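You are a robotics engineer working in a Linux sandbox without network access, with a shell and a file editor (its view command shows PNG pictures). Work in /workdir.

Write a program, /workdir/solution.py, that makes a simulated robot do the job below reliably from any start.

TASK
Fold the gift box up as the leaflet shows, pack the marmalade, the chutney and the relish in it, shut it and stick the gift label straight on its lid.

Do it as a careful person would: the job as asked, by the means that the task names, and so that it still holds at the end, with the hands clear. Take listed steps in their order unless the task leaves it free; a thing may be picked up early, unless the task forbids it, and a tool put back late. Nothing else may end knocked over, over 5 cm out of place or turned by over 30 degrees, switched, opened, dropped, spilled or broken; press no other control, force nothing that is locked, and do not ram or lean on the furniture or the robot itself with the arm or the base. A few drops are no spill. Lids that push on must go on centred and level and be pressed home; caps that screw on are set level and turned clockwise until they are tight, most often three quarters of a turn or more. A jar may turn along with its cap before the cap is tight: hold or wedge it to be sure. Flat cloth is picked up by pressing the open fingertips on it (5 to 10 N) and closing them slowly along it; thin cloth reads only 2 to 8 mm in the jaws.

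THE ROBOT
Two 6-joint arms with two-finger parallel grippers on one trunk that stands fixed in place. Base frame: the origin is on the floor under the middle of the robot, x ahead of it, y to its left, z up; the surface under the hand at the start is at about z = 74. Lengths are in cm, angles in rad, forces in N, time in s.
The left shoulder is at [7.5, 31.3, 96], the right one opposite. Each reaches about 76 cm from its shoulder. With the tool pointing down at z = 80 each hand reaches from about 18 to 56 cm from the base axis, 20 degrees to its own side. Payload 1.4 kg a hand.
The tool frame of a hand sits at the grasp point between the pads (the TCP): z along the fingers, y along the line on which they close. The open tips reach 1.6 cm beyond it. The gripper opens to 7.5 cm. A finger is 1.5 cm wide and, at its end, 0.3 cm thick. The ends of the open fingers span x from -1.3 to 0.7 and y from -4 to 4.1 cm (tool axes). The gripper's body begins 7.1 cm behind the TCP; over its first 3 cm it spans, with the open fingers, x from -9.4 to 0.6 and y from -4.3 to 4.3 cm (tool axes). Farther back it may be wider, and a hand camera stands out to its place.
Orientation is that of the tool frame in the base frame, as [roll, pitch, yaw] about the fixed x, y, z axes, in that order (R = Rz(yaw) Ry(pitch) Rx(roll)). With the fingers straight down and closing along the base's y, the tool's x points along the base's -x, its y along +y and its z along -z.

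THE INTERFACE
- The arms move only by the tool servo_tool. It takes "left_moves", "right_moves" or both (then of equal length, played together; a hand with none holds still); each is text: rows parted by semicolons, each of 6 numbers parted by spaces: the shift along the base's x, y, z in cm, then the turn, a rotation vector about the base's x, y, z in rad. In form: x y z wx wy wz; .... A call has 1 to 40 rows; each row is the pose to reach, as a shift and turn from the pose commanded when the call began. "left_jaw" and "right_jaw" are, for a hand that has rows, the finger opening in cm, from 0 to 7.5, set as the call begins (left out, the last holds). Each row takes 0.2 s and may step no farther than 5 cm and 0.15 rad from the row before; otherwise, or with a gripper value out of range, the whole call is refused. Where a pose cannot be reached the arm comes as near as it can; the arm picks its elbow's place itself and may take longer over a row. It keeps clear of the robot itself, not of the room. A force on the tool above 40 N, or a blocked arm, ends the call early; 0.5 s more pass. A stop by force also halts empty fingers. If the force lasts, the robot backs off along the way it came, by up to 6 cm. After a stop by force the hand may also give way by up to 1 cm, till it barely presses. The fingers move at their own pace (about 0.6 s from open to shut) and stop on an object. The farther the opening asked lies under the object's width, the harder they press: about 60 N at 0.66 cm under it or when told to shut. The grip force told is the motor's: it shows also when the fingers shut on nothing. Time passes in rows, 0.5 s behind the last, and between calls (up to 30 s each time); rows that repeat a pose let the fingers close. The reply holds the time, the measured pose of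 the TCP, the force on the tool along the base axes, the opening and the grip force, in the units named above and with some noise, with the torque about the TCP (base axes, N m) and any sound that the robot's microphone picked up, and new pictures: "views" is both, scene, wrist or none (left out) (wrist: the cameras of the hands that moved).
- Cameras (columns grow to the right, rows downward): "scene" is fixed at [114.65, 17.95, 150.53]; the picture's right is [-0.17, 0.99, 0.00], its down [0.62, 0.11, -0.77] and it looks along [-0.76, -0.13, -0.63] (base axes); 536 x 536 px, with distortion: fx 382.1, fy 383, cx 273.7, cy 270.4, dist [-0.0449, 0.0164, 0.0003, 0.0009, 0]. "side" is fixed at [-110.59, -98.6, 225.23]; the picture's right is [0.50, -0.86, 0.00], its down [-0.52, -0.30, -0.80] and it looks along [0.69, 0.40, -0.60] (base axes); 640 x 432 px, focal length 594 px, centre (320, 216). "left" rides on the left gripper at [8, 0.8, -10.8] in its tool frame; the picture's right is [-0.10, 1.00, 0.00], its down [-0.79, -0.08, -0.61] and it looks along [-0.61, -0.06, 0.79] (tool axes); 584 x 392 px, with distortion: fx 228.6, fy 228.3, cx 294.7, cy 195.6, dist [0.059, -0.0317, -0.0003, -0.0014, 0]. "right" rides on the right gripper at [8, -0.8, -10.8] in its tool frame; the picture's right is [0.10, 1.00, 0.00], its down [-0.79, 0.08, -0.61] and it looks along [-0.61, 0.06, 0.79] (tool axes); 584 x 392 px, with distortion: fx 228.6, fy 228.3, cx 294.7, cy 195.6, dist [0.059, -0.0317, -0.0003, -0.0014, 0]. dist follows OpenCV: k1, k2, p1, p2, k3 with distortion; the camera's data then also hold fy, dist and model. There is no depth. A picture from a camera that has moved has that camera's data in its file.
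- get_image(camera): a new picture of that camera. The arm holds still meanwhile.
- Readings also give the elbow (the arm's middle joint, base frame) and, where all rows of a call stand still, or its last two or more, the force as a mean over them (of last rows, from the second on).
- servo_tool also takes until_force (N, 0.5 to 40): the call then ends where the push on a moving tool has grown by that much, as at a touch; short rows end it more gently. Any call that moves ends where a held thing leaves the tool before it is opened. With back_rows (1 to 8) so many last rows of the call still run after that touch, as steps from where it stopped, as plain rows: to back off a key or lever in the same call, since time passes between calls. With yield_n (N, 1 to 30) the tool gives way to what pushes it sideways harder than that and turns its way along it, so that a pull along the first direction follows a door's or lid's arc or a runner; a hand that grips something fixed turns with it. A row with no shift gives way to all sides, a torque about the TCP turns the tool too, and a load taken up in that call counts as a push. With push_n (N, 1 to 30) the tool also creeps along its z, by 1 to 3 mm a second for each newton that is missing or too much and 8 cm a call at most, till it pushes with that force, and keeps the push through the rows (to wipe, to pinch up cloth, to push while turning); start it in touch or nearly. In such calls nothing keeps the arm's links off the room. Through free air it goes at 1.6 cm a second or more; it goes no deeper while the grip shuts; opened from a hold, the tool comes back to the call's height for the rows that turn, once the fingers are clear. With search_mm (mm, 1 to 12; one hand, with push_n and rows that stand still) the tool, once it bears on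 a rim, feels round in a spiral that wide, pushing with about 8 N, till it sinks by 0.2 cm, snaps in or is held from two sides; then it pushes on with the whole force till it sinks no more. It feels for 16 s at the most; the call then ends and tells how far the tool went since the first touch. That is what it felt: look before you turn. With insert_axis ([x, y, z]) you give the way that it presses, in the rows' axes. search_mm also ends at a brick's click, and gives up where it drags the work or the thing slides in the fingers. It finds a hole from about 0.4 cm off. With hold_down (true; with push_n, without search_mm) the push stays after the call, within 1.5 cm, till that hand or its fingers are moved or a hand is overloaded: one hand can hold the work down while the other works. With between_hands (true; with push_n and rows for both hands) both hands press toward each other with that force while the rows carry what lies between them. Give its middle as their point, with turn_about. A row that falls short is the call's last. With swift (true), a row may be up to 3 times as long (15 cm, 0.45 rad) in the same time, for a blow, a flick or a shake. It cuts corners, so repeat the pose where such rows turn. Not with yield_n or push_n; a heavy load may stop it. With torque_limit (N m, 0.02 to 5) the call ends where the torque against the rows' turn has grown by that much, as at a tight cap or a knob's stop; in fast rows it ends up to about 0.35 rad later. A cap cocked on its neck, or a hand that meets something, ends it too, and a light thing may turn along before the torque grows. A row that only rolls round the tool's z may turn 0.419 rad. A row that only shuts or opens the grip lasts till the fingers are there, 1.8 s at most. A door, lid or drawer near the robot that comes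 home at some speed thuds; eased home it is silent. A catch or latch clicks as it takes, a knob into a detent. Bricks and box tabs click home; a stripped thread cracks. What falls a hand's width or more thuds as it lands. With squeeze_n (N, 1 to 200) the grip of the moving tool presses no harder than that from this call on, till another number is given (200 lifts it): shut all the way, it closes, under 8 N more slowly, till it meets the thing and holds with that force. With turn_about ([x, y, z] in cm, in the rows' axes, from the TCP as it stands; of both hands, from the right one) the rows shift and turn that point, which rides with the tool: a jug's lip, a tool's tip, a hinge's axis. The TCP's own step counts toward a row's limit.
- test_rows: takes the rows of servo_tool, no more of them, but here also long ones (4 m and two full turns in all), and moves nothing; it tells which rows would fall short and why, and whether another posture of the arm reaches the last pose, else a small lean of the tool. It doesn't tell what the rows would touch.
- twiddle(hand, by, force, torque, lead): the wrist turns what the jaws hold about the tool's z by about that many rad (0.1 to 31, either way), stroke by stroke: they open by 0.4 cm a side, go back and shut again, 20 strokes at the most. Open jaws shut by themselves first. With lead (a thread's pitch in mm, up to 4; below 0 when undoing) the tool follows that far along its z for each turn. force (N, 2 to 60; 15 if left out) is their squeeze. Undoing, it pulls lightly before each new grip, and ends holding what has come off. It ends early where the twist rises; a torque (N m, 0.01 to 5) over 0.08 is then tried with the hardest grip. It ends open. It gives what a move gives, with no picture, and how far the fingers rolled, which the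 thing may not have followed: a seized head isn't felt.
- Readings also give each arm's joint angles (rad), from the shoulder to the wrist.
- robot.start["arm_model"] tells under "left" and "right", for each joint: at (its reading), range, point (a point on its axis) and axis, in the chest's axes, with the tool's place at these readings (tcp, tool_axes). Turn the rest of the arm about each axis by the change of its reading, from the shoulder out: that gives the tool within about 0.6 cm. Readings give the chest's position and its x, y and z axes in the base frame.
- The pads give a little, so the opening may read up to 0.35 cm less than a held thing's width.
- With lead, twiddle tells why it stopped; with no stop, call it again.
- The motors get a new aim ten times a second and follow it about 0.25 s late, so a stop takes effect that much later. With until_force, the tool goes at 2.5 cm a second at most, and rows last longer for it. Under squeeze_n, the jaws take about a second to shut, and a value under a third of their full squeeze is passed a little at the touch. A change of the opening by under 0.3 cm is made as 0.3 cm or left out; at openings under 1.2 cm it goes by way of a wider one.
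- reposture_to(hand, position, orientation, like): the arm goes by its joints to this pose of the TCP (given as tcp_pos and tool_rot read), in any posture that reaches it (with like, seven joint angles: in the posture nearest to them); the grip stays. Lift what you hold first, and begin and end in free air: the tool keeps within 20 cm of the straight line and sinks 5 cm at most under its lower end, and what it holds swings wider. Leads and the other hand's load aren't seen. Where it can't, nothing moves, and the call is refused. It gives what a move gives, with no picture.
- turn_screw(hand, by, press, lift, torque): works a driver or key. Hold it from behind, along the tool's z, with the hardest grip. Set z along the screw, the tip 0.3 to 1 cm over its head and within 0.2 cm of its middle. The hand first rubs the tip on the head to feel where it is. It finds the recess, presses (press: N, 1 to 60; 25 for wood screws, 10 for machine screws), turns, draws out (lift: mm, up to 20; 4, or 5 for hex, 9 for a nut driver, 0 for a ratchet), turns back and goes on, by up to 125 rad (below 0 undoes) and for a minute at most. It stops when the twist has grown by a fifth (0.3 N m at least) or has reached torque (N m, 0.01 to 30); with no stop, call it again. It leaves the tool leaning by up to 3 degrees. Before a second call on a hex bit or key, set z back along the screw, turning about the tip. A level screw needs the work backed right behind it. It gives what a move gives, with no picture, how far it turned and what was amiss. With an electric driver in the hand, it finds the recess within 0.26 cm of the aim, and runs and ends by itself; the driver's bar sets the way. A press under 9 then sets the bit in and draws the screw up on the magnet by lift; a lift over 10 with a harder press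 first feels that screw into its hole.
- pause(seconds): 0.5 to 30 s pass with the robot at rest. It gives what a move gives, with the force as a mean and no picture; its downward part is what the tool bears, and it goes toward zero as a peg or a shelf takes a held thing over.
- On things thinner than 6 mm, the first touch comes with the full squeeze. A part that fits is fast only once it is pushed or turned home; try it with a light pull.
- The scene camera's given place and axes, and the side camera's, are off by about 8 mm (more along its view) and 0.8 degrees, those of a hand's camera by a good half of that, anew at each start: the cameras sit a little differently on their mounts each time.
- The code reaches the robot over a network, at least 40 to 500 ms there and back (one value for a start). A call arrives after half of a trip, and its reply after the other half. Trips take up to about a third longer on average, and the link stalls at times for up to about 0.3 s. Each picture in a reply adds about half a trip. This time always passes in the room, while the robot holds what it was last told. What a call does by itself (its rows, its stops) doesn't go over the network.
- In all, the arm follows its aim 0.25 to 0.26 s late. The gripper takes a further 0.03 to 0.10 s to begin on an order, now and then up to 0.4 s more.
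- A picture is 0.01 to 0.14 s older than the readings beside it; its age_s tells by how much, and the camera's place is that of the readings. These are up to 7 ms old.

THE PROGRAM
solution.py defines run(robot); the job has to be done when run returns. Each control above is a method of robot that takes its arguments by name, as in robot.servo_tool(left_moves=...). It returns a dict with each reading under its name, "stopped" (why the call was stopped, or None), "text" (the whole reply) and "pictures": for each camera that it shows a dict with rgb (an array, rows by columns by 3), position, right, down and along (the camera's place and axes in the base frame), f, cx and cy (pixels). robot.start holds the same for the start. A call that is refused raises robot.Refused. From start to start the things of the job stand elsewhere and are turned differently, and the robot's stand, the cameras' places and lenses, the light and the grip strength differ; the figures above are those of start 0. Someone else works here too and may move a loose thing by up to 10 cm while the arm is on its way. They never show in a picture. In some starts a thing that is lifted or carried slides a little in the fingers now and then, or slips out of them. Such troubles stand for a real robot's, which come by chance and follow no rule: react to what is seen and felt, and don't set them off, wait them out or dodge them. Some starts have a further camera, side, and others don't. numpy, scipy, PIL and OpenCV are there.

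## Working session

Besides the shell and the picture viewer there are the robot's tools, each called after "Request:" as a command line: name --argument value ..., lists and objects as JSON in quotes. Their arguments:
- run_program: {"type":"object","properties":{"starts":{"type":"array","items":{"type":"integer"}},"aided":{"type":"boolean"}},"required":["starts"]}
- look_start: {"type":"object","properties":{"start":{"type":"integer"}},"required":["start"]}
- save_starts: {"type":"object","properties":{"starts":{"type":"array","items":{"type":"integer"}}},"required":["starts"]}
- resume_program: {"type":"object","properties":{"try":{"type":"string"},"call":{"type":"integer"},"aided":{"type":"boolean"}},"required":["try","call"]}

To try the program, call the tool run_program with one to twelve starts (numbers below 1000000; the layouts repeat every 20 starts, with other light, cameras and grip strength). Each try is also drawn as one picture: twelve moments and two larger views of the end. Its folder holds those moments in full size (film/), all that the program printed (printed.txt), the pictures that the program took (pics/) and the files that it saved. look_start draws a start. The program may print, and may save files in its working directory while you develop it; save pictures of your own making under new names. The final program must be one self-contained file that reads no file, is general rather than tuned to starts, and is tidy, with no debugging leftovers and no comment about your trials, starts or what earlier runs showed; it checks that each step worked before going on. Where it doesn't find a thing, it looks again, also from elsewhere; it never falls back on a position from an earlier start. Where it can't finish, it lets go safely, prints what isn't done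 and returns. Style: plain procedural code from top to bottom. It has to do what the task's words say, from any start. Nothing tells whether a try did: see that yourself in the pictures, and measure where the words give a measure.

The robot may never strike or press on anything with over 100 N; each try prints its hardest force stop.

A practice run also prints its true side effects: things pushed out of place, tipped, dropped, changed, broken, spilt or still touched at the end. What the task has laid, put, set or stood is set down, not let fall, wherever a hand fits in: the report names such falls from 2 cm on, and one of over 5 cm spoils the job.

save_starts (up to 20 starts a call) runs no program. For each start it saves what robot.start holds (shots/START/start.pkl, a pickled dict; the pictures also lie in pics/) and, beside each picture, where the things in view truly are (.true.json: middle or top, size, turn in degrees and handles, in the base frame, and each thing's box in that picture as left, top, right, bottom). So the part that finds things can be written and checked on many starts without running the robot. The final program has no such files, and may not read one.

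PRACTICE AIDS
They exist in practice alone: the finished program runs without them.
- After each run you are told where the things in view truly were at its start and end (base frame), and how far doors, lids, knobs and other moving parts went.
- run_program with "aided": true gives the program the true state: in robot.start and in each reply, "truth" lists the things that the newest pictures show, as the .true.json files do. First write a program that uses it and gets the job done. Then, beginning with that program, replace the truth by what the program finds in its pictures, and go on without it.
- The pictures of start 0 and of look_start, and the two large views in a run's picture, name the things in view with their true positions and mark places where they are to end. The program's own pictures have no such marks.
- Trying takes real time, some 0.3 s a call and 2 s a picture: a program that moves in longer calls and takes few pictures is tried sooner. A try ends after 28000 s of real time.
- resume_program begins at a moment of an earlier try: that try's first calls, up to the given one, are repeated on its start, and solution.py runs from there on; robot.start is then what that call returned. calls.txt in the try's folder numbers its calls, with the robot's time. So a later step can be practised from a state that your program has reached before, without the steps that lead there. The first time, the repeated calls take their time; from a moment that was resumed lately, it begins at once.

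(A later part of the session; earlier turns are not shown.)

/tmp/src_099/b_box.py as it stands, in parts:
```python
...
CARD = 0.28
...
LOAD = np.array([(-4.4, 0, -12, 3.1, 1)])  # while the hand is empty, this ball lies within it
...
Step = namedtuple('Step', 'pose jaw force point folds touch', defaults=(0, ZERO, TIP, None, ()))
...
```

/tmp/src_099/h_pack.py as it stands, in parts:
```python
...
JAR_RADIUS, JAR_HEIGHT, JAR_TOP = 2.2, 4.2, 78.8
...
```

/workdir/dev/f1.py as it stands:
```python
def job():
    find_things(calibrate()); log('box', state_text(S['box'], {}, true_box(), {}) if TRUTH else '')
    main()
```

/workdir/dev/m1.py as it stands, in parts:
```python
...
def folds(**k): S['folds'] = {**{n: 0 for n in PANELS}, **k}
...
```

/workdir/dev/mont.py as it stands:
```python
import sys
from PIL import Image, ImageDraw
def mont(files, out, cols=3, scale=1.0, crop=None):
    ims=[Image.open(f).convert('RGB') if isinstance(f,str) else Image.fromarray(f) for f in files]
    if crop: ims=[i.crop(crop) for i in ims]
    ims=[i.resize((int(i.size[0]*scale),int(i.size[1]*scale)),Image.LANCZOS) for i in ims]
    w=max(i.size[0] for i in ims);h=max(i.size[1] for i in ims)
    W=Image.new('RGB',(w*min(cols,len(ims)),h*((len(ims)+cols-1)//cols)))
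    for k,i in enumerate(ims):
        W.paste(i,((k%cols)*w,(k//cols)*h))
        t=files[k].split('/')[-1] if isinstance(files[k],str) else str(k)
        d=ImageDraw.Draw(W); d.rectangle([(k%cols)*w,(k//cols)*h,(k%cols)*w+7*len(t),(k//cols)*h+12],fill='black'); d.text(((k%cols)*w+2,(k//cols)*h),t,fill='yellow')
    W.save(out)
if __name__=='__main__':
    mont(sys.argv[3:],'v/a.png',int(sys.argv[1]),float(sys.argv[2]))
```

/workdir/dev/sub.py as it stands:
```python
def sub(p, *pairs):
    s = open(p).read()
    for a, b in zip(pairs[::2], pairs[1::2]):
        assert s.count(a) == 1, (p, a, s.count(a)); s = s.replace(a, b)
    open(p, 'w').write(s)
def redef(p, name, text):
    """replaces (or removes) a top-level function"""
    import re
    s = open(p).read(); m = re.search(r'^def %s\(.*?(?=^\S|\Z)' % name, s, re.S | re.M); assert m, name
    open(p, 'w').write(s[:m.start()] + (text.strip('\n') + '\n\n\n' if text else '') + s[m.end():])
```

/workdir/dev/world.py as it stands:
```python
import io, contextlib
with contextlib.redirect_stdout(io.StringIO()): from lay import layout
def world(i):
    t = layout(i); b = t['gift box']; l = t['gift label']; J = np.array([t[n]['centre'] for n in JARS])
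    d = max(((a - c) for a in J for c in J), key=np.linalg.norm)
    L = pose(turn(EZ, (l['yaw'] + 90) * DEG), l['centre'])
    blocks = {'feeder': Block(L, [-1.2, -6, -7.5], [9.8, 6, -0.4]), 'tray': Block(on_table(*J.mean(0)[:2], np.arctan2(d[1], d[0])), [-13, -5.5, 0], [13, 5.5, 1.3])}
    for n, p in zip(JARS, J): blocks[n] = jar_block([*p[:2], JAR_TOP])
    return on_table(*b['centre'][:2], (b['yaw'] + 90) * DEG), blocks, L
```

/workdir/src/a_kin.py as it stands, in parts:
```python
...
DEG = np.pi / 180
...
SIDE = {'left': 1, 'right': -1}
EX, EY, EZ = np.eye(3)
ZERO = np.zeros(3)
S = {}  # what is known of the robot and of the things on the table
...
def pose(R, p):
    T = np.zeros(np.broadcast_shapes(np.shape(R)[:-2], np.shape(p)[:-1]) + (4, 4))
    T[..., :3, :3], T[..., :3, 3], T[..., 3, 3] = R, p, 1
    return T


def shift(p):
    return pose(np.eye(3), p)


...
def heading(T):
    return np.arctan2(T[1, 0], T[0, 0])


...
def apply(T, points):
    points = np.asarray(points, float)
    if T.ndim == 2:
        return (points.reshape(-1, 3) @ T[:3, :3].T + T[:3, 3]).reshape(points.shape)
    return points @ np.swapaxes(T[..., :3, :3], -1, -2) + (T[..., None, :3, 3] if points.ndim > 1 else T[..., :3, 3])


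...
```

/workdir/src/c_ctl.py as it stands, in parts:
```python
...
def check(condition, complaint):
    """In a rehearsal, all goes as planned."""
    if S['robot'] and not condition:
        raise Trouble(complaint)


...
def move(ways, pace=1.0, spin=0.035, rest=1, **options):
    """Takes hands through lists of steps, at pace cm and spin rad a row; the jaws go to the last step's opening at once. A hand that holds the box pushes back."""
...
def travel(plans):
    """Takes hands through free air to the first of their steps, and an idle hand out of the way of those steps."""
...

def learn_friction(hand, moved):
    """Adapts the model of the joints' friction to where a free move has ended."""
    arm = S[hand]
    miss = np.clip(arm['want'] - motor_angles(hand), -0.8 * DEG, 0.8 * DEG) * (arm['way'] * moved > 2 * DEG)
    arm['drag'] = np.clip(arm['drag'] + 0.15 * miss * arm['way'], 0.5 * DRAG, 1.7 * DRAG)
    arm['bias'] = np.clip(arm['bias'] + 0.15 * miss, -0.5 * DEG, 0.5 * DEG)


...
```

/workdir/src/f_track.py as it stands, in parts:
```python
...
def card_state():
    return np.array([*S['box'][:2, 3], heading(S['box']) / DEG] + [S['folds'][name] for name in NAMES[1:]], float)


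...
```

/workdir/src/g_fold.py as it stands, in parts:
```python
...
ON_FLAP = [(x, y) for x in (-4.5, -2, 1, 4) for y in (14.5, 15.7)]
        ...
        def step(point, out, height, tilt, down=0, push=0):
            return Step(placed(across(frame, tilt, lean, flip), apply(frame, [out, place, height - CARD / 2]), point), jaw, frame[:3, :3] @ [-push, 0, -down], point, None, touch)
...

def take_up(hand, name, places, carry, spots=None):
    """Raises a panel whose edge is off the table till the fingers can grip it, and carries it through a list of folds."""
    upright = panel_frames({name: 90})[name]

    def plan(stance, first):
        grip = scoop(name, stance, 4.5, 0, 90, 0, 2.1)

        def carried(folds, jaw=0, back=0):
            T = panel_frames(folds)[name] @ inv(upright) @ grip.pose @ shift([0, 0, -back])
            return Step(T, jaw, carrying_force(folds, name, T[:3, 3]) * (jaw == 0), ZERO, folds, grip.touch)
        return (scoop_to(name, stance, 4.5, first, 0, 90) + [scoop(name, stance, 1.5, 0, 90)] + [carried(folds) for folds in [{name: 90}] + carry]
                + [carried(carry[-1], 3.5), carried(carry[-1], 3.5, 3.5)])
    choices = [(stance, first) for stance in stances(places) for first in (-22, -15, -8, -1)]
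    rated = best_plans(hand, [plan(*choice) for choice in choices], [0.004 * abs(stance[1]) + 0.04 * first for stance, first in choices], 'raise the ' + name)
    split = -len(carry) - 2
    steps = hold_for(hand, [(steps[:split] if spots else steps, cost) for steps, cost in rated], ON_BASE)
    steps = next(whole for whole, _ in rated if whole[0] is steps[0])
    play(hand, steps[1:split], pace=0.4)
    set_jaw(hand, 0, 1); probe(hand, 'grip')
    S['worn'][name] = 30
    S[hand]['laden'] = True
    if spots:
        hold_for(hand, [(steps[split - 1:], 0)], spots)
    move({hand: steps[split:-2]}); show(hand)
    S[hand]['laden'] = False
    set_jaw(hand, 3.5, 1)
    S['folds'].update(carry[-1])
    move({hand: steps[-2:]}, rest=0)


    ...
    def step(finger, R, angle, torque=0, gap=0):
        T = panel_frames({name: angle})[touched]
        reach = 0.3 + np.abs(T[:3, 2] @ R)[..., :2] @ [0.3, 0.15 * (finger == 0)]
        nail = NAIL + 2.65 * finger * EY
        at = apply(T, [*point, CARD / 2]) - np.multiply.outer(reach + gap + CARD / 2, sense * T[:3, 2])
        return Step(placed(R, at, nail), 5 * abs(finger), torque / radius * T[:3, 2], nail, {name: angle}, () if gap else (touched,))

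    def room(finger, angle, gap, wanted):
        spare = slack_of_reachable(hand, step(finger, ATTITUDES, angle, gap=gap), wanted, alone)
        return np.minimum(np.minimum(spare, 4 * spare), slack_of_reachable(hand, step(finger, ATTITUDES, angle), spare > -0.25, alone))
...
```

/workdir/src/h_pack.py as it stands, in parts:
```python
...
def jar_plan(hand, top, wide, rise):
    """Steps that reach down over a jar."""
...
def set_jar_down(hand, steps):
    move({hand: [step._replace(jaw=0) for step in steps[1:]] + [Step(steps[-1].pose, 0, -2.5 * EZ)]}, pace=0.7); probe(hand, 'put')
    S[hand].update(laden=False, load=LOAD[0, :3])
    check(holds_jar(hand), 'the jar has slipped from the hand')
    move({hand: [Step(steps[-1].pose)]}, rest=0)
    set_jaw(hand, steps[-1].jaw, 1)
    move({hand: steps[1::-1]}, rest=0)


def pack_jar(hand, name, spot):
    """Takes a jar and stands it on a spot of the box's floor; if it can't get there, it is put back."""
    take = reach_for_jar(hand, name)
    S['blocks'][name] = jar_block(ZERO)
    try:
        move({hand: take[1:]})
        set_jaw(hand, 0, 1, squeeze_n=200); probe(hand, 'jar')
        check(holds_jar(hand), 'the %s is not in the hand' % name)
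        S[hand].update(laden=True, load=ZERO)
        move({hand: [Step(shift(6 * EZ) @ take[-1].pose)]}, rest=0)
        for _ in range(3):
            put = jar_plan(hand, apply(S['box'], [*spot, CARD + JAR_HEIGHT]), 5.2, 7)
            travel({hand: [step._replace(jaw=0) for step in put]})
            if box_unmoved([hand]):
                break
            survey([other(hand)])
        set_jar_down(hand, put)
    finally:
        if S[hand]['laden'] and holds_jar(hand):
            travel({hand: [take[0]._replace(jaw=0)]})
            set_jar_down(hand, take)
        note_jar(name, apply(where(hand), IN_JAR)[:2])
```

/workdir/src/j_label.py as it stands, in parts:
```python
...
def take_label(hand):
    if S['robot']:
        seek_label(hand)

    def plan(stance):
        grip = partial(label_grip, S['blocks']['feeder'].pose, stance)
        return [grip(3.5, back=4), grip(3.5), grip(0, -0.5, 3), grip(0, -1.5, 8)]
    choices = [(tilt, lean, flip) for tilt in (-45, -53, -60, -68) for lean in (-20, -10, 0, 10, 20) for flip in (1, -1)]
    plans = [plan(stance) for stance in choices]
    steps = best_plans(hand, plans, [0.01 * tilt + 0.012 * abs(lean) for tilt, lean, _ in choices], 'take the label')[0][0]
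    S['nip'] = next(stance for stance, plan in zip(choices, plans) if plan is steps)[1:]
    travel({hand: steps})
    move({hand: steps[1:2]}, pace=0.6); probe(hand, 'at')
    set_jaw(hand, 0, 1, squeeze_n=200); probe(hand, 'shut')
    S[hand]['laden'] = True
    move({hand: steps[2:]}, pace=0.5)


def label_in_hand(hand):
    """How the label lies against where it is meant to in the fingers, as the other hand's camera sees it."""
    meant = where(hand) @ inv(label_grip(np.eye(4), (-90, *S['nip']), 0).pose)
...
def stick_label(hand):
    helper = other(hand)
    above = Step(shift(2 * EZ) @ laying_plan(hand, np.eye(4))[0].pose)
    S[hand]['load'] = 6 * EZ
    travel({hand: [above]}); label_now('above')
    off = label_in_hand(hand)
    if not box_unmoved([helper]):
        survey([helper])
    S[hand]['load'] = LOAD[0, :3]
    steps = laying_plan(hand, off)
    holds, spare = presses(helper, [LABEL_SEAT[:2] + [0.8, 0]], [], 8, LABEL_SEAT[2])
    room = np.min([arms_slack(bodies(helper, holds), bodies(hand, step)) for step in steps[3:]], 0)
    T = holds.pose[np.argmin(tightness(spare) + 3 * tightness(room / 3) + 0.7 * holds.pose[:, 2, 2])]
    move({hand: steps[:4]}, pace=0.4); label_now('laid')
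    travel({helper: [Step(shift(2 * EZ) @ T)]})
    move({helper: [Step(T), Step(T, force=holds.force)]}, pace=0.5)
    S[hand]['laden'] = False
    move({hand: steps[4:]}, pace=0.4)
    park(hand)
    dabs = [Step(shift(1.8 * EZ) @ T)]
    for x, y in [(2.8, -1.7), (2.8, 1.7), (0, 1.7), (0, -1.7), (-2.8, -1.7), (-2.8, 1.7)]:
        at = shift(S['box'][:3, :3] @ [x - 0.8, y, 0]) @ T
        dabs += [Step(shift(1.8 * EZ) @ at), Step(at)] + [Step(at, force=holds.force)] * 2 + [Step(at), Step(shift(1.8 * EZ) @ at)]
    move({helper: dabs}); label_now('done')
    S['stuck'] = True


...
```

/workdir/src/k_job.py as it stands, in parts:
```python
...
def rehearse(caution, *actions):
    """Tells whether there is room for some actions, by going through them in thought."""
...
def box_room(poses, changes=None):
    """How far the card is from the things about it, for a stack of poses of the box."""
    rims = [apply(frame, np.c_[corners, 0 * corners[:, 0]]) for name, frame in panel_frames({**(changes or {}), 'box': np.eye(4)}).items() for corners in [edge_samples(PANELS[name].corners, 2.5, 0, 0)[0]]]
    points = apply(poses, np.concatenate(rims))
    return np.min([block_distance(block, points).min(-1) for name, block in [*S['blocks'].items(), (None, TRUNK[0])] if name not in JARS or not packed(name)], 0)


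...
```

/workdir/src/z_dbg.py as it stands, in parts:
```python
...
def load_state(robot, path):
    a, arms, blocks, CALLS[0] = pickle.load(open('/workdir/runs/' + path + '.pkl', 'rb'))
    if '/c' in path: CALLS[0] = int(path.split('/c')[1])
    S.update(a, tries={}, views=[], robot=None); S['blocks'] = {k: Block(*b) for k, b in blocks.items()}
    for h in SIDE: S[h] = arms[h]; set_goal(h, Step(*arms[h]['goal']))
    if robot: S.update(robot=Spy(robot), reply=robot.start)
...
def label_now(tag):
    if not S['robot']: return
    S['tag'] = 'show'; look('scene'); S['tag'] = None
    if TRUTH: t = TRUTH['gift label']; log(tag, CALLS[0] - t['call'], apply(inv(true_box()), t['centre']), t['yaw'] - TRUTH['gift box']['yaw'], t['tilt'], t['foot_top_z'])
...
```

```bash
cd /workdir && cat src/z_dbg.py dev/h.py dev/sub.py lg; cat dev/o.py dev/map.py
```

```text
import pickle, os, time
np.set_printoptions(precision=2, suppress=True, linewidth=200)
TRUTH = {}; CALLS = [0]; REAL = {}; OFF = []; NOTES = []
LONG = {'front wall': 'front', 'back wall': 'back', 'tuck flap': 'tuck', 'lid': 'lid'}
for _s in SIDE: LONG.update({_s + ' front ear': _s + ' front ear', _s + ' back ear': _s + ' back ear', _s + ' outer wall': _s + ' outer', _s + ' wall top': _s + ' top', _s + ' inner wall': _s + ' inner', _s + ' lid wing': _s + ' wing'})
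def short(n): return n if ' ' not in n else ''.join(w[0] for w in n.split())
def log(*a):
    if S['robot'] and not OFF: print(CALLS[0], *a, file=open('log.txt', 'a'))
    elif S.get('verbose'): print(*a)
def note(t):
    NOTES.append(t); log('##' if t[0] == ' ' or not S['robot'] else '## %.0fs' % S['reply']['time_s'], t)
class Spy:
    def __init__(self, robot): self.r = robot; self.start = robot.start; self.Refused = robot.Refused
    def __getattr__(self, k):
        def f(**kw):
            t0 = time.time(); r = getattr(self.r, k)(**kw); CALLS[0] += 1; REAL.setdefault(kw.get('camera', k), []).append(time.time() - t0)
            for t in r.get('truth', []) if r.get('pictures') else []: TRUTH[t['name']] = dict(t, call=CALLS[0])
            for l in r['text'].split('\n'):
                if any(w in l for w in ('out of reach', 'sound', 'heard', 'click', 'thud')) and 'can: row 1 (' not in l: log('!!', l[:170])
            if r.get('stopped'): log('!! stopped', r['stopped'][:100])
            return r
        return f
def save_state(name):
    pickle.dump(({k: v for k, v in S.items() if k not in ('robot', 'reply', 'left', 'right', 'blocks', 'tries', 'views')}, {h: dict(S[h], goal=tuple(S[h]['goal'])) for h in SIDE}, {k: tuple(b) for k, b in S['blocks'].items()}, CALLS[0]), open(name + '.pkl', 'wb'))
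def load_state(robot, path):
    a, arms, blocks, CALLS[0] = pickle.load(open('/workdir/runs/' + path + '.pkl', 'rb'))
    if '/c' in path: CALLS[0] = int(path.split('/c')[1])
    S.update(a, tries={}, views=[], robot=None); S['blocks'] = {k: Block(*b) for k, b in blocks.items()}
    for h in SIDE: S[h] = arms[h]; set_goal(h, Step(*arms[h]['goal']))
    if robot: S.update(robot=Spy(robot), reply=robot.start)
def true_folds(since, T=TRUTH): return {LONG[n[9:]]: t['now'] for n, t in T.items() if 'now' in t and t['call'] > since}
def true_box(T=TRUTH):
    b = T['gift box']; yaw = (b['yaw'] + 90) * DEG
    d = [(np.arctan2(t['axis'][1], t['axis'][0]) - yaw + np.pi / 4) % (np.pi / 2) - np.pi / 4 for n, t in T.items() if 'wall' in n and t['call'] == b['call']]
    return on_table(*b['centre'][:2], yaw + np.mean(d + [0]))
def state_text(box, folds, was_box, was):
    d = inv(was_box) @ box
    return '%.0f %.0f %.0f (%.1f %.1f %.0f) ' % (*box[:2, 3], heading(box) / DEG, *d[:2, 3], heading(d) / DEG) + ' '.join('%s=%.0f(%.0f)' % (short(n), a, was[n]) for n, a in sorted(folds.items()) if abs(a - was[n]) > 3.5)
def tracked(state, fit):
    folds = dict(zip(NAMES[1:], state[3:])); T = on_table(*state[:3] * [1, 1, DEG]); text = ''
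    if 'gift box' in TRUTH:
        got = true_folds(CALLS[0] - 3); d = inv(true_box()) @ T
        for sd in SIDE:
            if sd + ' top' in got and sd + ' inner' in got and abs(got[sd + ' top'] - folds[sd + ' top']) < 25: got[sd + ' inner'] += got.pop(sd + ' top') - folds[sd + ' top']
        text = ' '.join('%s=%.0f' % (short(n), a) for n, a in got.items() if abs(a - folds[n]) > 5) + (' tilt %s' % TRUTH['gift box']['tilt'] if TRUTH['gift box']['tilt'] > 1 else '')
        if np.abs(d[:2, 3]).max() > .3 or abs(heading(d)) > DEG: text += ' off %.1f %.1f %.1f' % (*d[:2, 3], heading(d) / DEG)
    note('  > q%.2f ' % fit + state_text(T, folds, S['box'], S['folds']) + (' TRUE ' + text if text else ''))
    if S['reply']['time_s'] > LIMIT: raise KeyboardInterrupt
_survey = survey
def survey(hands=tuple(SIDE)):
    _survey(hands)
    if S['robot'] and len(hands) == 2: save_state('c%d' % (CALLS[0] - 2 - len(S['cameras'])))
LIMIT = 1500


def inbox(p): return apply(inv(S['box']), p)
def descr(step):
    T = inv(S['box']) @ step.pose
    return '(%.1f %.1f %.1f z%+.0f%+.0f%+.0f x%+.0f%+.0f%+.0f)' % (*apply(T, TIP), *T[:3, 2] * 9, *T[:3, 0] * 9)
def say(tag, hand, spare, *steps): log(' ', tag, hand[0], '%.2f' % spare, *[descr(s) for s in steps])
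def why(hand, step, alone=True):
    q, m = ik(hand, step.pose); a = body(hand, q, step.jaw); q2 = q + give(hand, q, step.force, step.point); b = body(hand, q2, step.jaw)
    o = {'limit%s' % q.round(1): (20 * (min(m, (q2 - Q_LOW).min(), (Q_HIGH - q2).min()) - .05) - S['caution'], 0), 'arms': (min(arms_gap(a, S[other(hand)]['body'][0]) - 1.5, arms_gap(b, S[other(hand)]['body'][1]) - 2.5), 0)}
    def put(k, g): o[k] = (g.min(), g.argmin())
    put('table', a[:, 2] - TABLE + .6 * ON_FINGER - RADII - MARGINS)
    for k, bl in S['blocks'].items(): put(k, block_distance(bl, a) - RADII - MARGINS - S['caution'])
    for k, f in panel_frames(step.folds).items(): put(k, panel_distance(k, f, a) + 9 * (k in step.touch) * ON_FINGER - RADII - MARGINS)
    put('trunk', np.min([block_distance(bl, p) for bl in TRUNK for p in (a, b)], 0) - RADII - .8 - S['caution'])
    if alone: del o['arms']
    k = min(o, key=lambda k: o[k][0]); return '%s#%d %.2f' % (k, o[k][1], o[k][0])
def chosen(hand, plans, spares, costs, purpose):
    if not (S['robot'] and not OFF or S.get('verbose')): return
    steps, spare = plans[costs.argmin()], spares[:, costs.argmin()]
    say(purpose, hand, spare.min(), steps[1], steps[len(steps) // 2], steps[-3])
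    if spare.min() < -0.4 and S.get('verbose'):
        full = np.array([[slack(hand, s, True) for s in p] for p in plans])
        for k in np.argsort(-full.min(1))[:2]: print('    step', full[k].argmin(), descr(plans[k][full[k].argmin()]), why(hand, plans[k][full[k].argmin()]))
    elif spare.min() < 0.1: log('  tight: step', spare.argmin(), 'of', len(steps), why(hand, steps[spare.argmin()]))
def probe(hand, tag=''):
    if not S['robot']: return
    r = S['reply']; g = S[hand]['goal']
    log('   ', tag, 'at', inbox(apply(where(hand), g.point)), 'lag', S['box'][:3, :3].T @ lag(hand), 'rot', (S['box'][:3, :3].T @ logrot(g.pose[:3, :3] @ where(hand)[:3, :3].T) / DEG).round(0), 'F', (S['box'][:3, :3].T @ r[hand + '_wrist_force']).round(0), 'gap', opening(hand), r[hand + '_finger_force'])
def show(hand):
    if not S['robot']: return
    probe(hand); S['tag'] = 'show'; look('scene'); S['tag'] = None
    if TRUTH: log('     ', state_text(true_box(), true_folds(CALLS[0] - 1), S['box'], S['folds']), 'tilt', TRUTH['gift box']['tilt'])
def label_now(tag):
    if not S['robot']: return
    S['tag'] = 'show'; look('scene'); S['tag'] = None
    if TRUTH: t = TRUTH['gift label']; log(tag, CALLS[0] - t['call'], apply(inv(true_box()), t['centre']), t['yaw'] - TRUTH['gift box']['yaw'], t['tilt'], t['foot_top_z'])
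_look = look
def look(name):
    v = _look(name); enc = lambda a: cv2.imencode('.png', a.astype(np.uint8), [cv2.IMWRITE_PNG_COMPRESSION, 1])[1]
    import sys
    pickle.dump(dict(view=(enc(v.rgb), v.pose, v.lens, v.dist, v.name, enc(v.clear)), call=CALLS[0], tag=S.get('tag') or sys._getframe(1).f_code.co_name, box=S['box'], folds=dict(S['folds']), q={h: true_angles(h) for h in SIDE}, gaps={h: opening(h) for h in SIDE},
                     blocks={k: tuple(b) for k, b in S['blocks'].items()}, note=NOTES[-1:], truth={n: t for n, t in TRUTH.items() if t['call'] == CALLS[0]}), open('views.pkl', 'ab'))
    return v
def wrapped(job):
    t0 = time.time()
    try: job()
    except (Trouble, KeyboardInterrupt) as e: print('GAVE UP', e, [n for n in NOTES if n[0] != ' '][-2:])
    print('real %.0f cpu %.0f jobs %d' % (time.time() - t0, time.process_time(), len([n for n in NOTES if n[0] != ' '])))
    log({k: (len(v), round(sum(v))) for k, v in REAL.items()})
def scratch(robot, job):
    begin(Spy(robot))
    for t in robot.start.get('truth', []): TRUTH[t['name']] = dict(t, call=0)
    wrapped(job)
def resume(robot, job):
    load_state(robot, FROM); wrapped(job)
def sub(p, *pairs):
    s = open(p).read()
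    for a, b in zip(pairs[::2], pairs[1::2]):
        assert s.count(a) == 1, (p, a, s.count(a)); s = s.replace(a, b)
    open(p, 'w').write(s)
def redef(p, name, text):
    """replaces (or removes) a top-level function"""
    import re
    s = open(p).read(); m = re.search(r'^def %s\(.*?(?=^\S|\Z)' % name, s, re.S | re.M); assert m, name
    open(p, 'w').write(s[:m.start()] + (text.strip('\n') + '\n\n\n' if text else '') + s[m.end():])
#!/bin/bash
grep -v 'unseen\|tight:' /workdir/runs/$1_start$2/log.txt | sed -E 's/ +/ /g; s/\[ /[/g; s/(\([-0-9. ]+z[-+0-9]+ x[-+0-9]+\)) \(.*/\1/' | cut -c1-${3:-170}
"""offline helpers for the new code base: exec(open('dev/o.py').read())"""
import sys, json, glob, pickle
sys.path.insert(0, '/workdir/dev')
from mont import mont
from PIL import Image
import solution as s
from solution import *
def start(i): return pickle.load(open(f'/workdir/shots/{i}/start.pkl', 'rb'))
def read_pose(r, h): return pose(Rotation.from_euler('xyz', r[h + '_tool_rot']).as_matrix(), r[h + '_tcp_pos'])
def file_view(f):
    p = json.load(open(f[:-3] + 'json')); p['rgb'] = np.array(Image.open(f).convert('RGB')); name = f[:-4].split('_')[-1]
    if name in SIDE:
        st = start(0); C = camera_pose(p); C[:3, :3] = rotvec(logrot(C[:3, :3]))
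        S['reply'][name + '_joint angles'] = np.insert(ik(name, C @ inv(inv(read_pose(st, name)) @ camera_pose(st['pictures'][name])))[0], 2, 0)
    else: S.setdefault('cameras', {}).setdefault(name, camera_pose(p))
    return view_of(name, p)
def wire(im, v, pts, k=1, col=(0, 255, 0)):
    pts = np.r_[pts, pts[:1]]
    for a, b in zip(pts, pts[1:]):
        uv = project(v, np.linspace(a, b, 12)); uv = uv[uv[:, 0] > -900] * k - .5
        if len(uv) > 1: cv2.polylines(im, [np.round(uv * 16).astype(np.int32)], False, col, 1, cv2.LINE_AA, 4)
def overlay(v, k=1, changes=None):
    im = cv2.resize(v.rgb, None, fx=k, fy=k, interpolation=cv2.INTER_CUBIC)
    for n, T in panel_frames(changes).items(): wire(im, v, apply(T, np.c_[PANELS[n].corners, [CARD] * len(PANELS[n].corners)]), k)
    return im
def records(run):
    f = open(f'/workdir/runs/{run}/views.pkl', 'rb'); out = []
    while True:
        try: r = pickle.load(f)
        except EOFError: return out
        v = r['view']; r['view'] = View(cv2.imdecode(v[0], 1), *v[1:5], cv2.imdecode(v[5], 0).astype(np.float32)); out.append(r)
class Still:
    Refused = KeyError
    def __init__(self, st): self.start = st
    def reposture_to(self, **kw): return self.start
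def start_views(i):
    st = start(i); begin(Still(st)); return [view_of(*it) for it in st['pictures'].items()]
def calibrated(i):
    """run 098's views with the poses of the present calibration"""
    start_views(i); R = records(f'098_start{i}'); S['box'] = R[0]['box']; ss = {h: [] for h in SIDE}; last = {h: motor_angles(h) for h in SIDE}; out = []
    for r in R:
        h = r['view'].name
        if h in SIDE:
            q = r['q'][h]; S[h]['swung'] = np.sign(q[0] - last[h][0]); last[h] = q; r['t'] = q + unread(h, q); g = not r['tag'] and sight_blank(r['view'])
            if g: ss[h].append((r['t'], *g))
    solve_arms(ss)
    for r in R:
        v = r['view']; h = v.name
        out.append((r['tag'], tuple(v._replace(pose=fk(h, r['t'] + S[h]['offset']) @ S[h]['mount'] if h in SIDE else S['box'] @ sight_blank(v)[0]))))
    return out
def surveys(run):
    """groups of records taken together"""
    out = []
    for r in records(run):
        if r['tag'] in ('<listcomp>', 'survey'):
            if out and out[-1][-1]['call'] == r['call'] - 1: out[-1].append(r)
            else: out.append([r])
    return out
def around(v, box, im=None, k=1, size=(440, 330), half=27):
    im = v.rgb if im is None else im; c = project(v, apply(box, [5, 0, 3])) * k; d = np.linalg.norm(v.pose[:3, 3] - box[:3, 3]); sc = size[0] / (2 * half * v.lens[0, 0] / d * k)
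    if v.name in SIDE: return cv2.resize(im, size, interpolation=cv2.INTER_AREA)
    return cv2.warpAffine(im, np.array([[sc, 0, size[0] / 2 - sc * c[0]], [0, sc, size[1] / 2 - sc * c[1]]]), size, flags=cv2.INTER_CUBIC)
# python3 dev/map.py state 'job expr' [free]: which purpose fails where
import sys; sys.path.insert(0, '/workdir')
exec(open('dev/o.py').read())
load_state(None, sys.argv[1]); codes = {}
if len(sys.argv) > 3:
    for k in S['blocks']:
        if k not in JARS or not packed(k): S['blocks'][k] = S['blocks'][k]._replace(pose=shift([200, 0, 0]))
job = eval('lambda: ' + sys.argv[2]); ys = range(-18, 19, 6); yaws = (-24, -12, 0, 12, 24, 36)
print('  ', *['yaw%-4d' % a for a in yaws], ' y', *ys)
for x in (30, 34, 38, 42, 46):
    row = ''
    for a in yaws:
        for y in ys:
            T = on_table(x, y, a * DEG)
            row += '#' if box_room(T[None])[0] < 1.5 else '.' if rehearse(0.1, partial(note_box, T), survey, job) else codes.setdefault(S['why'], chr(97 + len(codes)))
        row += ' '
    print(x, row)
print(*['%s=%s;' % (v, k.replace('hand has no room to ', '')[4:]) for k, v in codes.items()])
```

```bash
cd /workdir && python3 - <<'E'
exec(open('dev/sub.py').read())
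sub('src/h_pack.py', """        S[hand].update(laden=True, load=ZERO)
        move({hand: [Step(shift(6 * EZ) @ take[-1].pose)]}, rest=0)
        for _ in range(3):
            put = jar_plan(hand, apply(S['box'], [*spot, CARD + JAR_HEIGHT]), 5.2, 7)
            travel({hand: [step._replace(jaw=0) for step in put]})
""", """        S[hand]['laden'] = True
        move({hand: [Step(shift(6 * EZ) @ take[-1].pose)]}, rest=0)
        for _ in range(3):
            put = jar_plan(hand, apply(S['box'], [*spot, CARD + JAR_HEIGHT]), 5.2, 7)
            carry(hand, put, ZERO)
""", "            travel({hand: [take[0]._replace(jaw=0)]})\n", "            carry(hand, take, ZERO)\n",
"    S[hand].update(laden=False, load=LOAD[0, :3])\n    check(holds", "    S[hand]['laden'] = False\n    check(holds")
sub('src/j_label.py', """    S[hand]['load'] = 6 * EZ
    travel({hand: [above]}); label_now('above')""", """    carry(hand, [above], 6 * EZ); label_now('above')""", """    S[hand]['load'] = LOAD[0, :3]
""", "")
sub('src/k_job.py', "S[hand].update(laden=False, load=LOAD[0, :3])", "S[hand]['laden'] = False")
sub('src/c_ctl.py', "def learn_friction(", '''def carry(hand, steps, load):
    """Travels with a thing in the fingers; load is its middle in the tool's frame."""
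    S[hand]['load'] = load
    try:
        travel({hand: [step._replace(jaw=0) for step in steps]})
    finally:
        S[hand]['load'] = LOAD[0, :3]


def learn_friction(''')
s=open('src/g_fold.py').read()
s=s.replace("def take_up(hand, name, places, carry, spots=None)","def take_up(hand, name, places, course, spots=None)").replace("[{name: 90}] + carry]","[{name: 90}] + course]").replace("carry[-1]","course[-1]").replace("len(carry)","len(course)")
open('src/g_fold.py','w').write(s)
E
./mk dev/f1.py; export OMP_NUM_THREADS=1; (python3 dev/dry.py 0 15 > /tmp/a.txt 2>&1 &); python3 dev/dry.py 9 2; sleep 20; cat /tmp/a.txt
```

```text
9 OK 48s p.l;p.r;p.l;sweep_o.l; [32 -3 24] n1;p.l;raise_b.l;fold_ea.r;fold_ea.l; [38 0 16] n0;fold_ea.l;raise_s.r; [36 -9 -8] c0.1 n19;close_s.r;raise_s.l;close_s.l;j.l;j.l;j.l;shut_li.l;press_l.l;_label l
2 FAIL there is no room on the table to go on / the card has no room to be folded 63s p.r; [ 28 -21 -32] n7;p.l;p.r;p.r; [ 32 -21 -48] c0.1 n21;sweep_o.l
0 OK 32s p.l;p.r; [32 -9 24] n0;p.l;sweep_o.r;p.l;raise_b.l;fold_ea.r;fold_ea.l; [40 -3 8] n0;fold_ea.l;raise_s.l;close_s.l;raise_s.r;close_s.r;j.l;j.l;j.l;shut_li.l;press_l.l;_label r
15 OK 33s p.r; [ 30 -15 -16] n0;p.l;p.r;raise_b.r; [36 -3 8] n0;p.l;sweep_o.r;fold_ea.l;fold_ea.r; [ 36 -15 0] c0.1 n4;raise_s.l;close_s.l;raise_s.r;close_s.r;j.l;j.l; [36 -3 8] n1;j.l;shut_li.l;press_l.l; [38 -3 24] n0;_label r
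```

```bash
cd /workdir && export OMP_NUM_THREADS=1; (python3 dev/dry.py 1 3 4 5 6 7 8 10 > /tmp/a.txt 2>&1 &); python3 dev/dry.py 11 12 13 14 16 17 18 19; sleep 20; cat /tmp/a.txt
```

```text
11 OK 37s p.l;p.r;p.l;sweep_o.l; [ 34 0 -32] n0;p.r;raise_b.r;fold_ea.l;fold_ea.r; [40 0 0] n0;fold_ea.r;raise_s.r;close_s.r; [40 -6 0] n0;raise_s.l;close_s.l;j.l;j.l;j.l;shut_li.l;press_l.l; [40 0 16] n1;_label r
12 OK 32s p.l; [32 -3 -8] n0;p.r;p.r;raise_b.r; [42 3 -8] n5;p.l;sweep_o.l;fold_ea.l;fold_ea.r;raise_s.r;close_s.r;raise_s.l;close_s.l;j.l;j.l;j.l; [38 0 0] n0;shut_li.l;press_l.l; [40 0 16] n1;_label r
13 OK 31s p.l;p.r;p.l;sweep_o.l;p.r;raise_b.r;fold_ea.l;fold_ea.r;raise_s.l;close_s.l; [40 6 0] n0;raise_s.r;close_s.r;j.l;j.l; [38 3 0] n0;j.l;shut_li.l;press_l.l; [40 0 16] n1;_label r
14 OK 35s p.r; [32 -9 0] n0;p.l; [32 -9 24] n0;p.l;sweep_o.r;p.l;raise_b.l;fold_ea.r;fold_ea.l; [38 -9 8] n0;fold_ea.l; [ 36 -15 -8] n6;raise_s.l;close_s.l; [40 3 0] n0;raise_s.r;close_s.r;j.l;j.l;j.l;shut_li.l;press_l.l; [40 0 16] n1;_label r
16 OK 29s p.r; [ 36 -12 -24] n2;p.l;p.l;sweep_o.l;p.r;raise_b.r;fold_ea.l;fold_ea.r; [ 44 -15 8] c0.1 n8;raise_s.l;close_s.l;raise_s.r;close_s.r; [38 0 0] n1;j.l;j.l;j.l;shut_li.l;press_l.l; [40 0 16] n0;_label r
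17 OK 29s p.l;p.r;p.r;sweep_o.l; [ 30 -9 -16] n0;p.r;raise_b.r;fold_ea.l;fold_ea.r; [36 -9 8] n0;fold_ea.r; [ 38 -12 0] n0;raise_s.l;close_s.l;raise_s.r;close_s.r;j.l;j.l;j.l;shut_li.l;press_l.l; [40 0 16] n0;_label r
18 OK 35s p.l;p.r;p.l;sweep_o.l; [ 32 -15 -8] n0;p.r;raise_b.r;fold_ea.l;fold_ea.r; [36 -9 0] c0.1 n0;raise_s.l;close_s.l;raise_s.r;close_s.r;j.l;j.l;j.l;shut_li.l;press_l.l; [38 -6 16] n0;_label r
19 OK 39s p.r; [32 0 8] n0;p.l; [32 0 24] n0;p.l;sweep_o.r;p.l;raise_b.l;fold_ea.r;fold_ea.l; [40 -3 0] n0;fold_ea.l;raise_s.l;close_s.l;raise_s.r;close_s.r;j.l;j.l;j.l;shut_li.l;press_l.l; [40 0 16] n1;_label r
1 OK 42s p.r; [ 34 -12 8] n0;p.l;p.l;sweep_o.r; [32 -6 24] n0;p.l;raise_b.l;fold_ea.r;fold_ea.l; [ 36 -12 8] n0;fold_ea.l; [40 -9 -8] n5;raise_s.r;close_s.r; [ 42 -18 -16] n4;raise_s.l;close_s.l; [38 3 0] n1;j.l;j.l;j.l;shut_li.l;press_l.l;_label r
3 OK 41s p.l;p.r;p.r; [ 32 -6 -32] n0;p.l;sweep_o.l;raise_b.r;fold_ea.l;fold_ea.r; [38 -9 -8] n0;fold_ea.r;raise_s.r;close_s.r; [ 42 -18 0] n4;raise_s.l;close_s.l;j.r;j.l;j.r; [38 0 0] n0;shut_li.l;press_l.l; [40 0 16] n1;_label r
4 OK 30s p.l; [ 30 -12 -8] n0;p.r;p.r;raise_b.r; [ 40 -12 0] n0;p.l;sweep_o.l;fold_ea.l;fold_ea.r; [ 36 -12 0] c0.1 n2;raise_s.l;close_s.l; [40 0 0] n0;raise_s.r;close_s.r;j.l;j.l;j.l;shut_li.l;press_l.l; [40 0 16] n1;_label r
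5 OK 30s p.l;p.r;p.l;sweep_o.r;p.l;raise_b.l;fold_ea.r;fold_ea.l; [40 0 0] n0;fold_ea.l;raise_s.l;close_s.l;raise_s.r;close_s.r;j.l;j.l;j.l;shut_li.l;press_l.l; [40 0 16] n1;_label r
6 OK 31s p.l;p.r;p.l;sweep_o.l; [34 0 32] n0;p.l;raise_b.l;fold_ea.r;fold_ea.l; [40 0 0] n0;fold_ea.l;raise_s.l;close_s.l;raise_s.r;close_s.r;j.l;j.l;j.l;shut_li.l;press_l.l; [40 0 16] n1;_label r
7 OK 31s p.l;p.r;p.l;p.r;raise_b.r; [40 -9 -8] n0;sweep_o.l;fold_ea.l;fold_ea.r;raise_s.l;close_s.l; [40 3 0] n0;raise_s.r;close_s.r;j.l;j.l;j.l;shut_li.l;press_l.l; [40 0 16] n1;_label r
8 OK 34s p.l;p.r;p.l;sweep_o.l; [34 -3 24] n0;p.l;raise_b.l;fold_ea.r;fold_ea.l; [40 -3 0] n0;fold_ea.l;raise_s.l;close_s.l;raise_s.r;close_s.r;j.l;j.l;j.l;shut_li.l;press_l.l; [40 0 16] n1;_label r
10 OK 29s p.l;p.r;p.l;sweep_o.l;p.l;raise_b.l;fold_ea.l;fold_ea.r; [40 -9 0] n0;raise_s.l;close_s.l;raise_s.r;close_s.r;j.l;j.l;j.l;shut_li.l;press_l.l; [40 0 16] n1;_label r
```

Request:
look_start --start 2

```text
time_s: 0.0
left_tcp_pos: [32.62, 8.3, 95.43]
left_tool_rot: [3.133, 0.009, 3.135]
left_wrist_force: [0.6, 0.5, -0.4]
left_ft_torque: [0.03, -0.02, -0.01]
left_finger_gap: 7.5
left_finger_force: 0.1
left_joint angles: [0.616, 0.414, 0.0, 1.424, 1.302, 1.583, 0.611]
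left_elbow: [16.3, 22.69, 120.22]
right_tcp_pos: [34.94, -17.47, 95.45]
right_tool_rot: [3.14, -0.023, -3.135]
right_wrist_force: [0.2, -0.6, 0.2]
right_ft_torque: [-0.03, 0.02, 0.0]
right_finger_gap: 7.5
right_finger_force: 0.0
right_joint angles: [0.356, 0.346, 0.0, 1.522, 1.293, 1.56, 0.349]
right_elbow: [16.28, -26.18, 120.81]
chest position: [-0.01, -0.0, 96.0]
chest axes: [[1.0, 0.0, 0.0], [0.0, 1.0, 0.0], [0.0, 0.0, 1.0]]
pictures: runs/100_start2/pics/000_scene.png, runs/100_start2/pics/000_right.png, runs/100_start2/pics/000_left.png, runs/100_start2/pics/000_side.png
```

View /workdir/runs/100_start2/pics/000_scene.png

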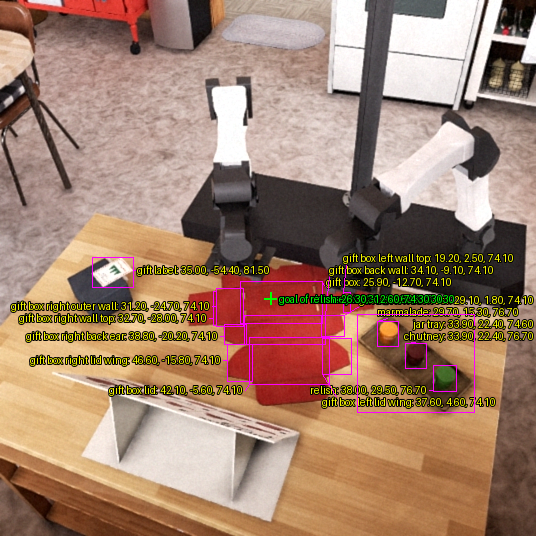

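```bash
cd /workdir && export OMP_NUM_THREADS=1; cat > /tmp/t.py <<'E'
import sys; sys.path.insert(0,'/workdir')
exec(open('dev/o.py').read())
load_state(None,'dry2')
print(card_state()[:8])
for k,b in S['blocks'].items(): print(k, b.pose[:3,3], heading(b.pose)/DEG)
S['verbose']=1
for hand in SIDE:
    print(rehearse(0, partial(raise_back, hand)), S['why'])
for ch in [dict(back=a, tuck=b) for a, b in [(0,90),(20, 70), (50, 45), (80, 20), (110, -10), (135, -40), (153, -60)]]: print(ch, box_room(S['box'][None], ch))
E
python3 /tmp/t.py
```

```text
[ 32.   -21.   -48.    70.36   0.     0.    13.34   0.  ]
leaflet [ 59.4 -18.7  74. ] -1.0
tray [33.5 22.5 74.8] 59.99999999999999
feeder [ 35.5 -54.   81.5] -30.00000000000003
marmalade [29.6 15.3 78.8] 0.0
chutney [33.7 22.3 78.8] 0.0
relish [37.7 29.4 78.8] 0.0
  raise the tuck l -9.00 (27.3 0.0 1.2 z-3+0-8 x-0-9+0) (23.1 -0.0 3.6 z+0+0-9 x-0-9+0) (7.5 0.0 21.0 z-1+0-9 x-0-9+0)
    step 0 (27.6 -0.5 3.2 z-0-5-8 x+0-8+5) limit[0.9 1.6 0.2 1.4 1.  1.6]#0 -60.04
    step 0 (27.6 -0.6 3.1 z-0-3-8 x+0-8+3) limit[0.9 1.5 0.2 1.4 1.2 1.6]#0 -60.35
False the left hand has no room to raise the tuck
  raise the tuck r 0.71 (27.4 -2.4 1.0 z-2+2-9 x-0-9-2) (23.1 -2.4 3.7 z-0+2-9 x-0-9-2) (7.5 -2.4 21.1 z-1+2-9 x-0-9-2)
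  hold l 0.64 (0.0 1.0 0.3 z+2-0-9 x+0-9+0) (27.4 0.6 1.0 z-2+2-9 x-0-9-2)
False the card has no room to be folded
{'back': 0, 'tuck': 90} [0.77]
{'back': 20, 'tuck': 70} [0.77]
{'back': 50, 'tuck': 45} [0.77]
{'back': 80, 'tuck': 20} [0.77]
{'back': 110, 'tuck': -10} [0.77]
{'back': 135, 'tuck': -40} [0.77]
{'back': 153, 'tuck': -60} [-0.57]
```

```bash
cd /workdir && export OMP_NUM_THREADS=1; python3 - <<'E'
exec(open('dev/sub.py').read())
redef('src/g_fold.py','raise_back','''
def raise_back(hand):
    """Takes the lid's flap, and by it swings the lid and the back wall as far over as there is room."""
    course = [dict(back=a, tuck=b) for a, b in [(20, 70), (50, 45), (80, 20), (110, -10), (142, -48), (153, -60), (130, -35), (105, -15), (85, 0)]]
    take_up(hand, 'tuck', SIDE[hand] * np.array([0, 3, 5.5]), [folds for folds in course if folds['back'] < 150 or box_room(S['box'][None], folds) > 0.3], ON_FLAP)
    S['folds'].update(back=68, lid=8, tuck=-16)
''')
E
./mk dev/f1.py; python3 dev/dry.py 2
```

```text
2 OK 53s p.r; [ 28 -21 -32] n7;p.l;p.r;p.r; [ 32 -12 -48] n3;sweep_o.l;raise_b.r;fold_ea.l;fold_ea.r; [ 40 -3 -16] n0;fold_ea.r; [ 42 -15 -24] n10;raise_s.l;close_s.l; [42 3 -8] n0;raise_s.r;close_s.r;j.l;j.l;j.l; [38 -3 -8] n0;shut_li.l;press_l.l; [40 -3 16] n1;_label r
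```

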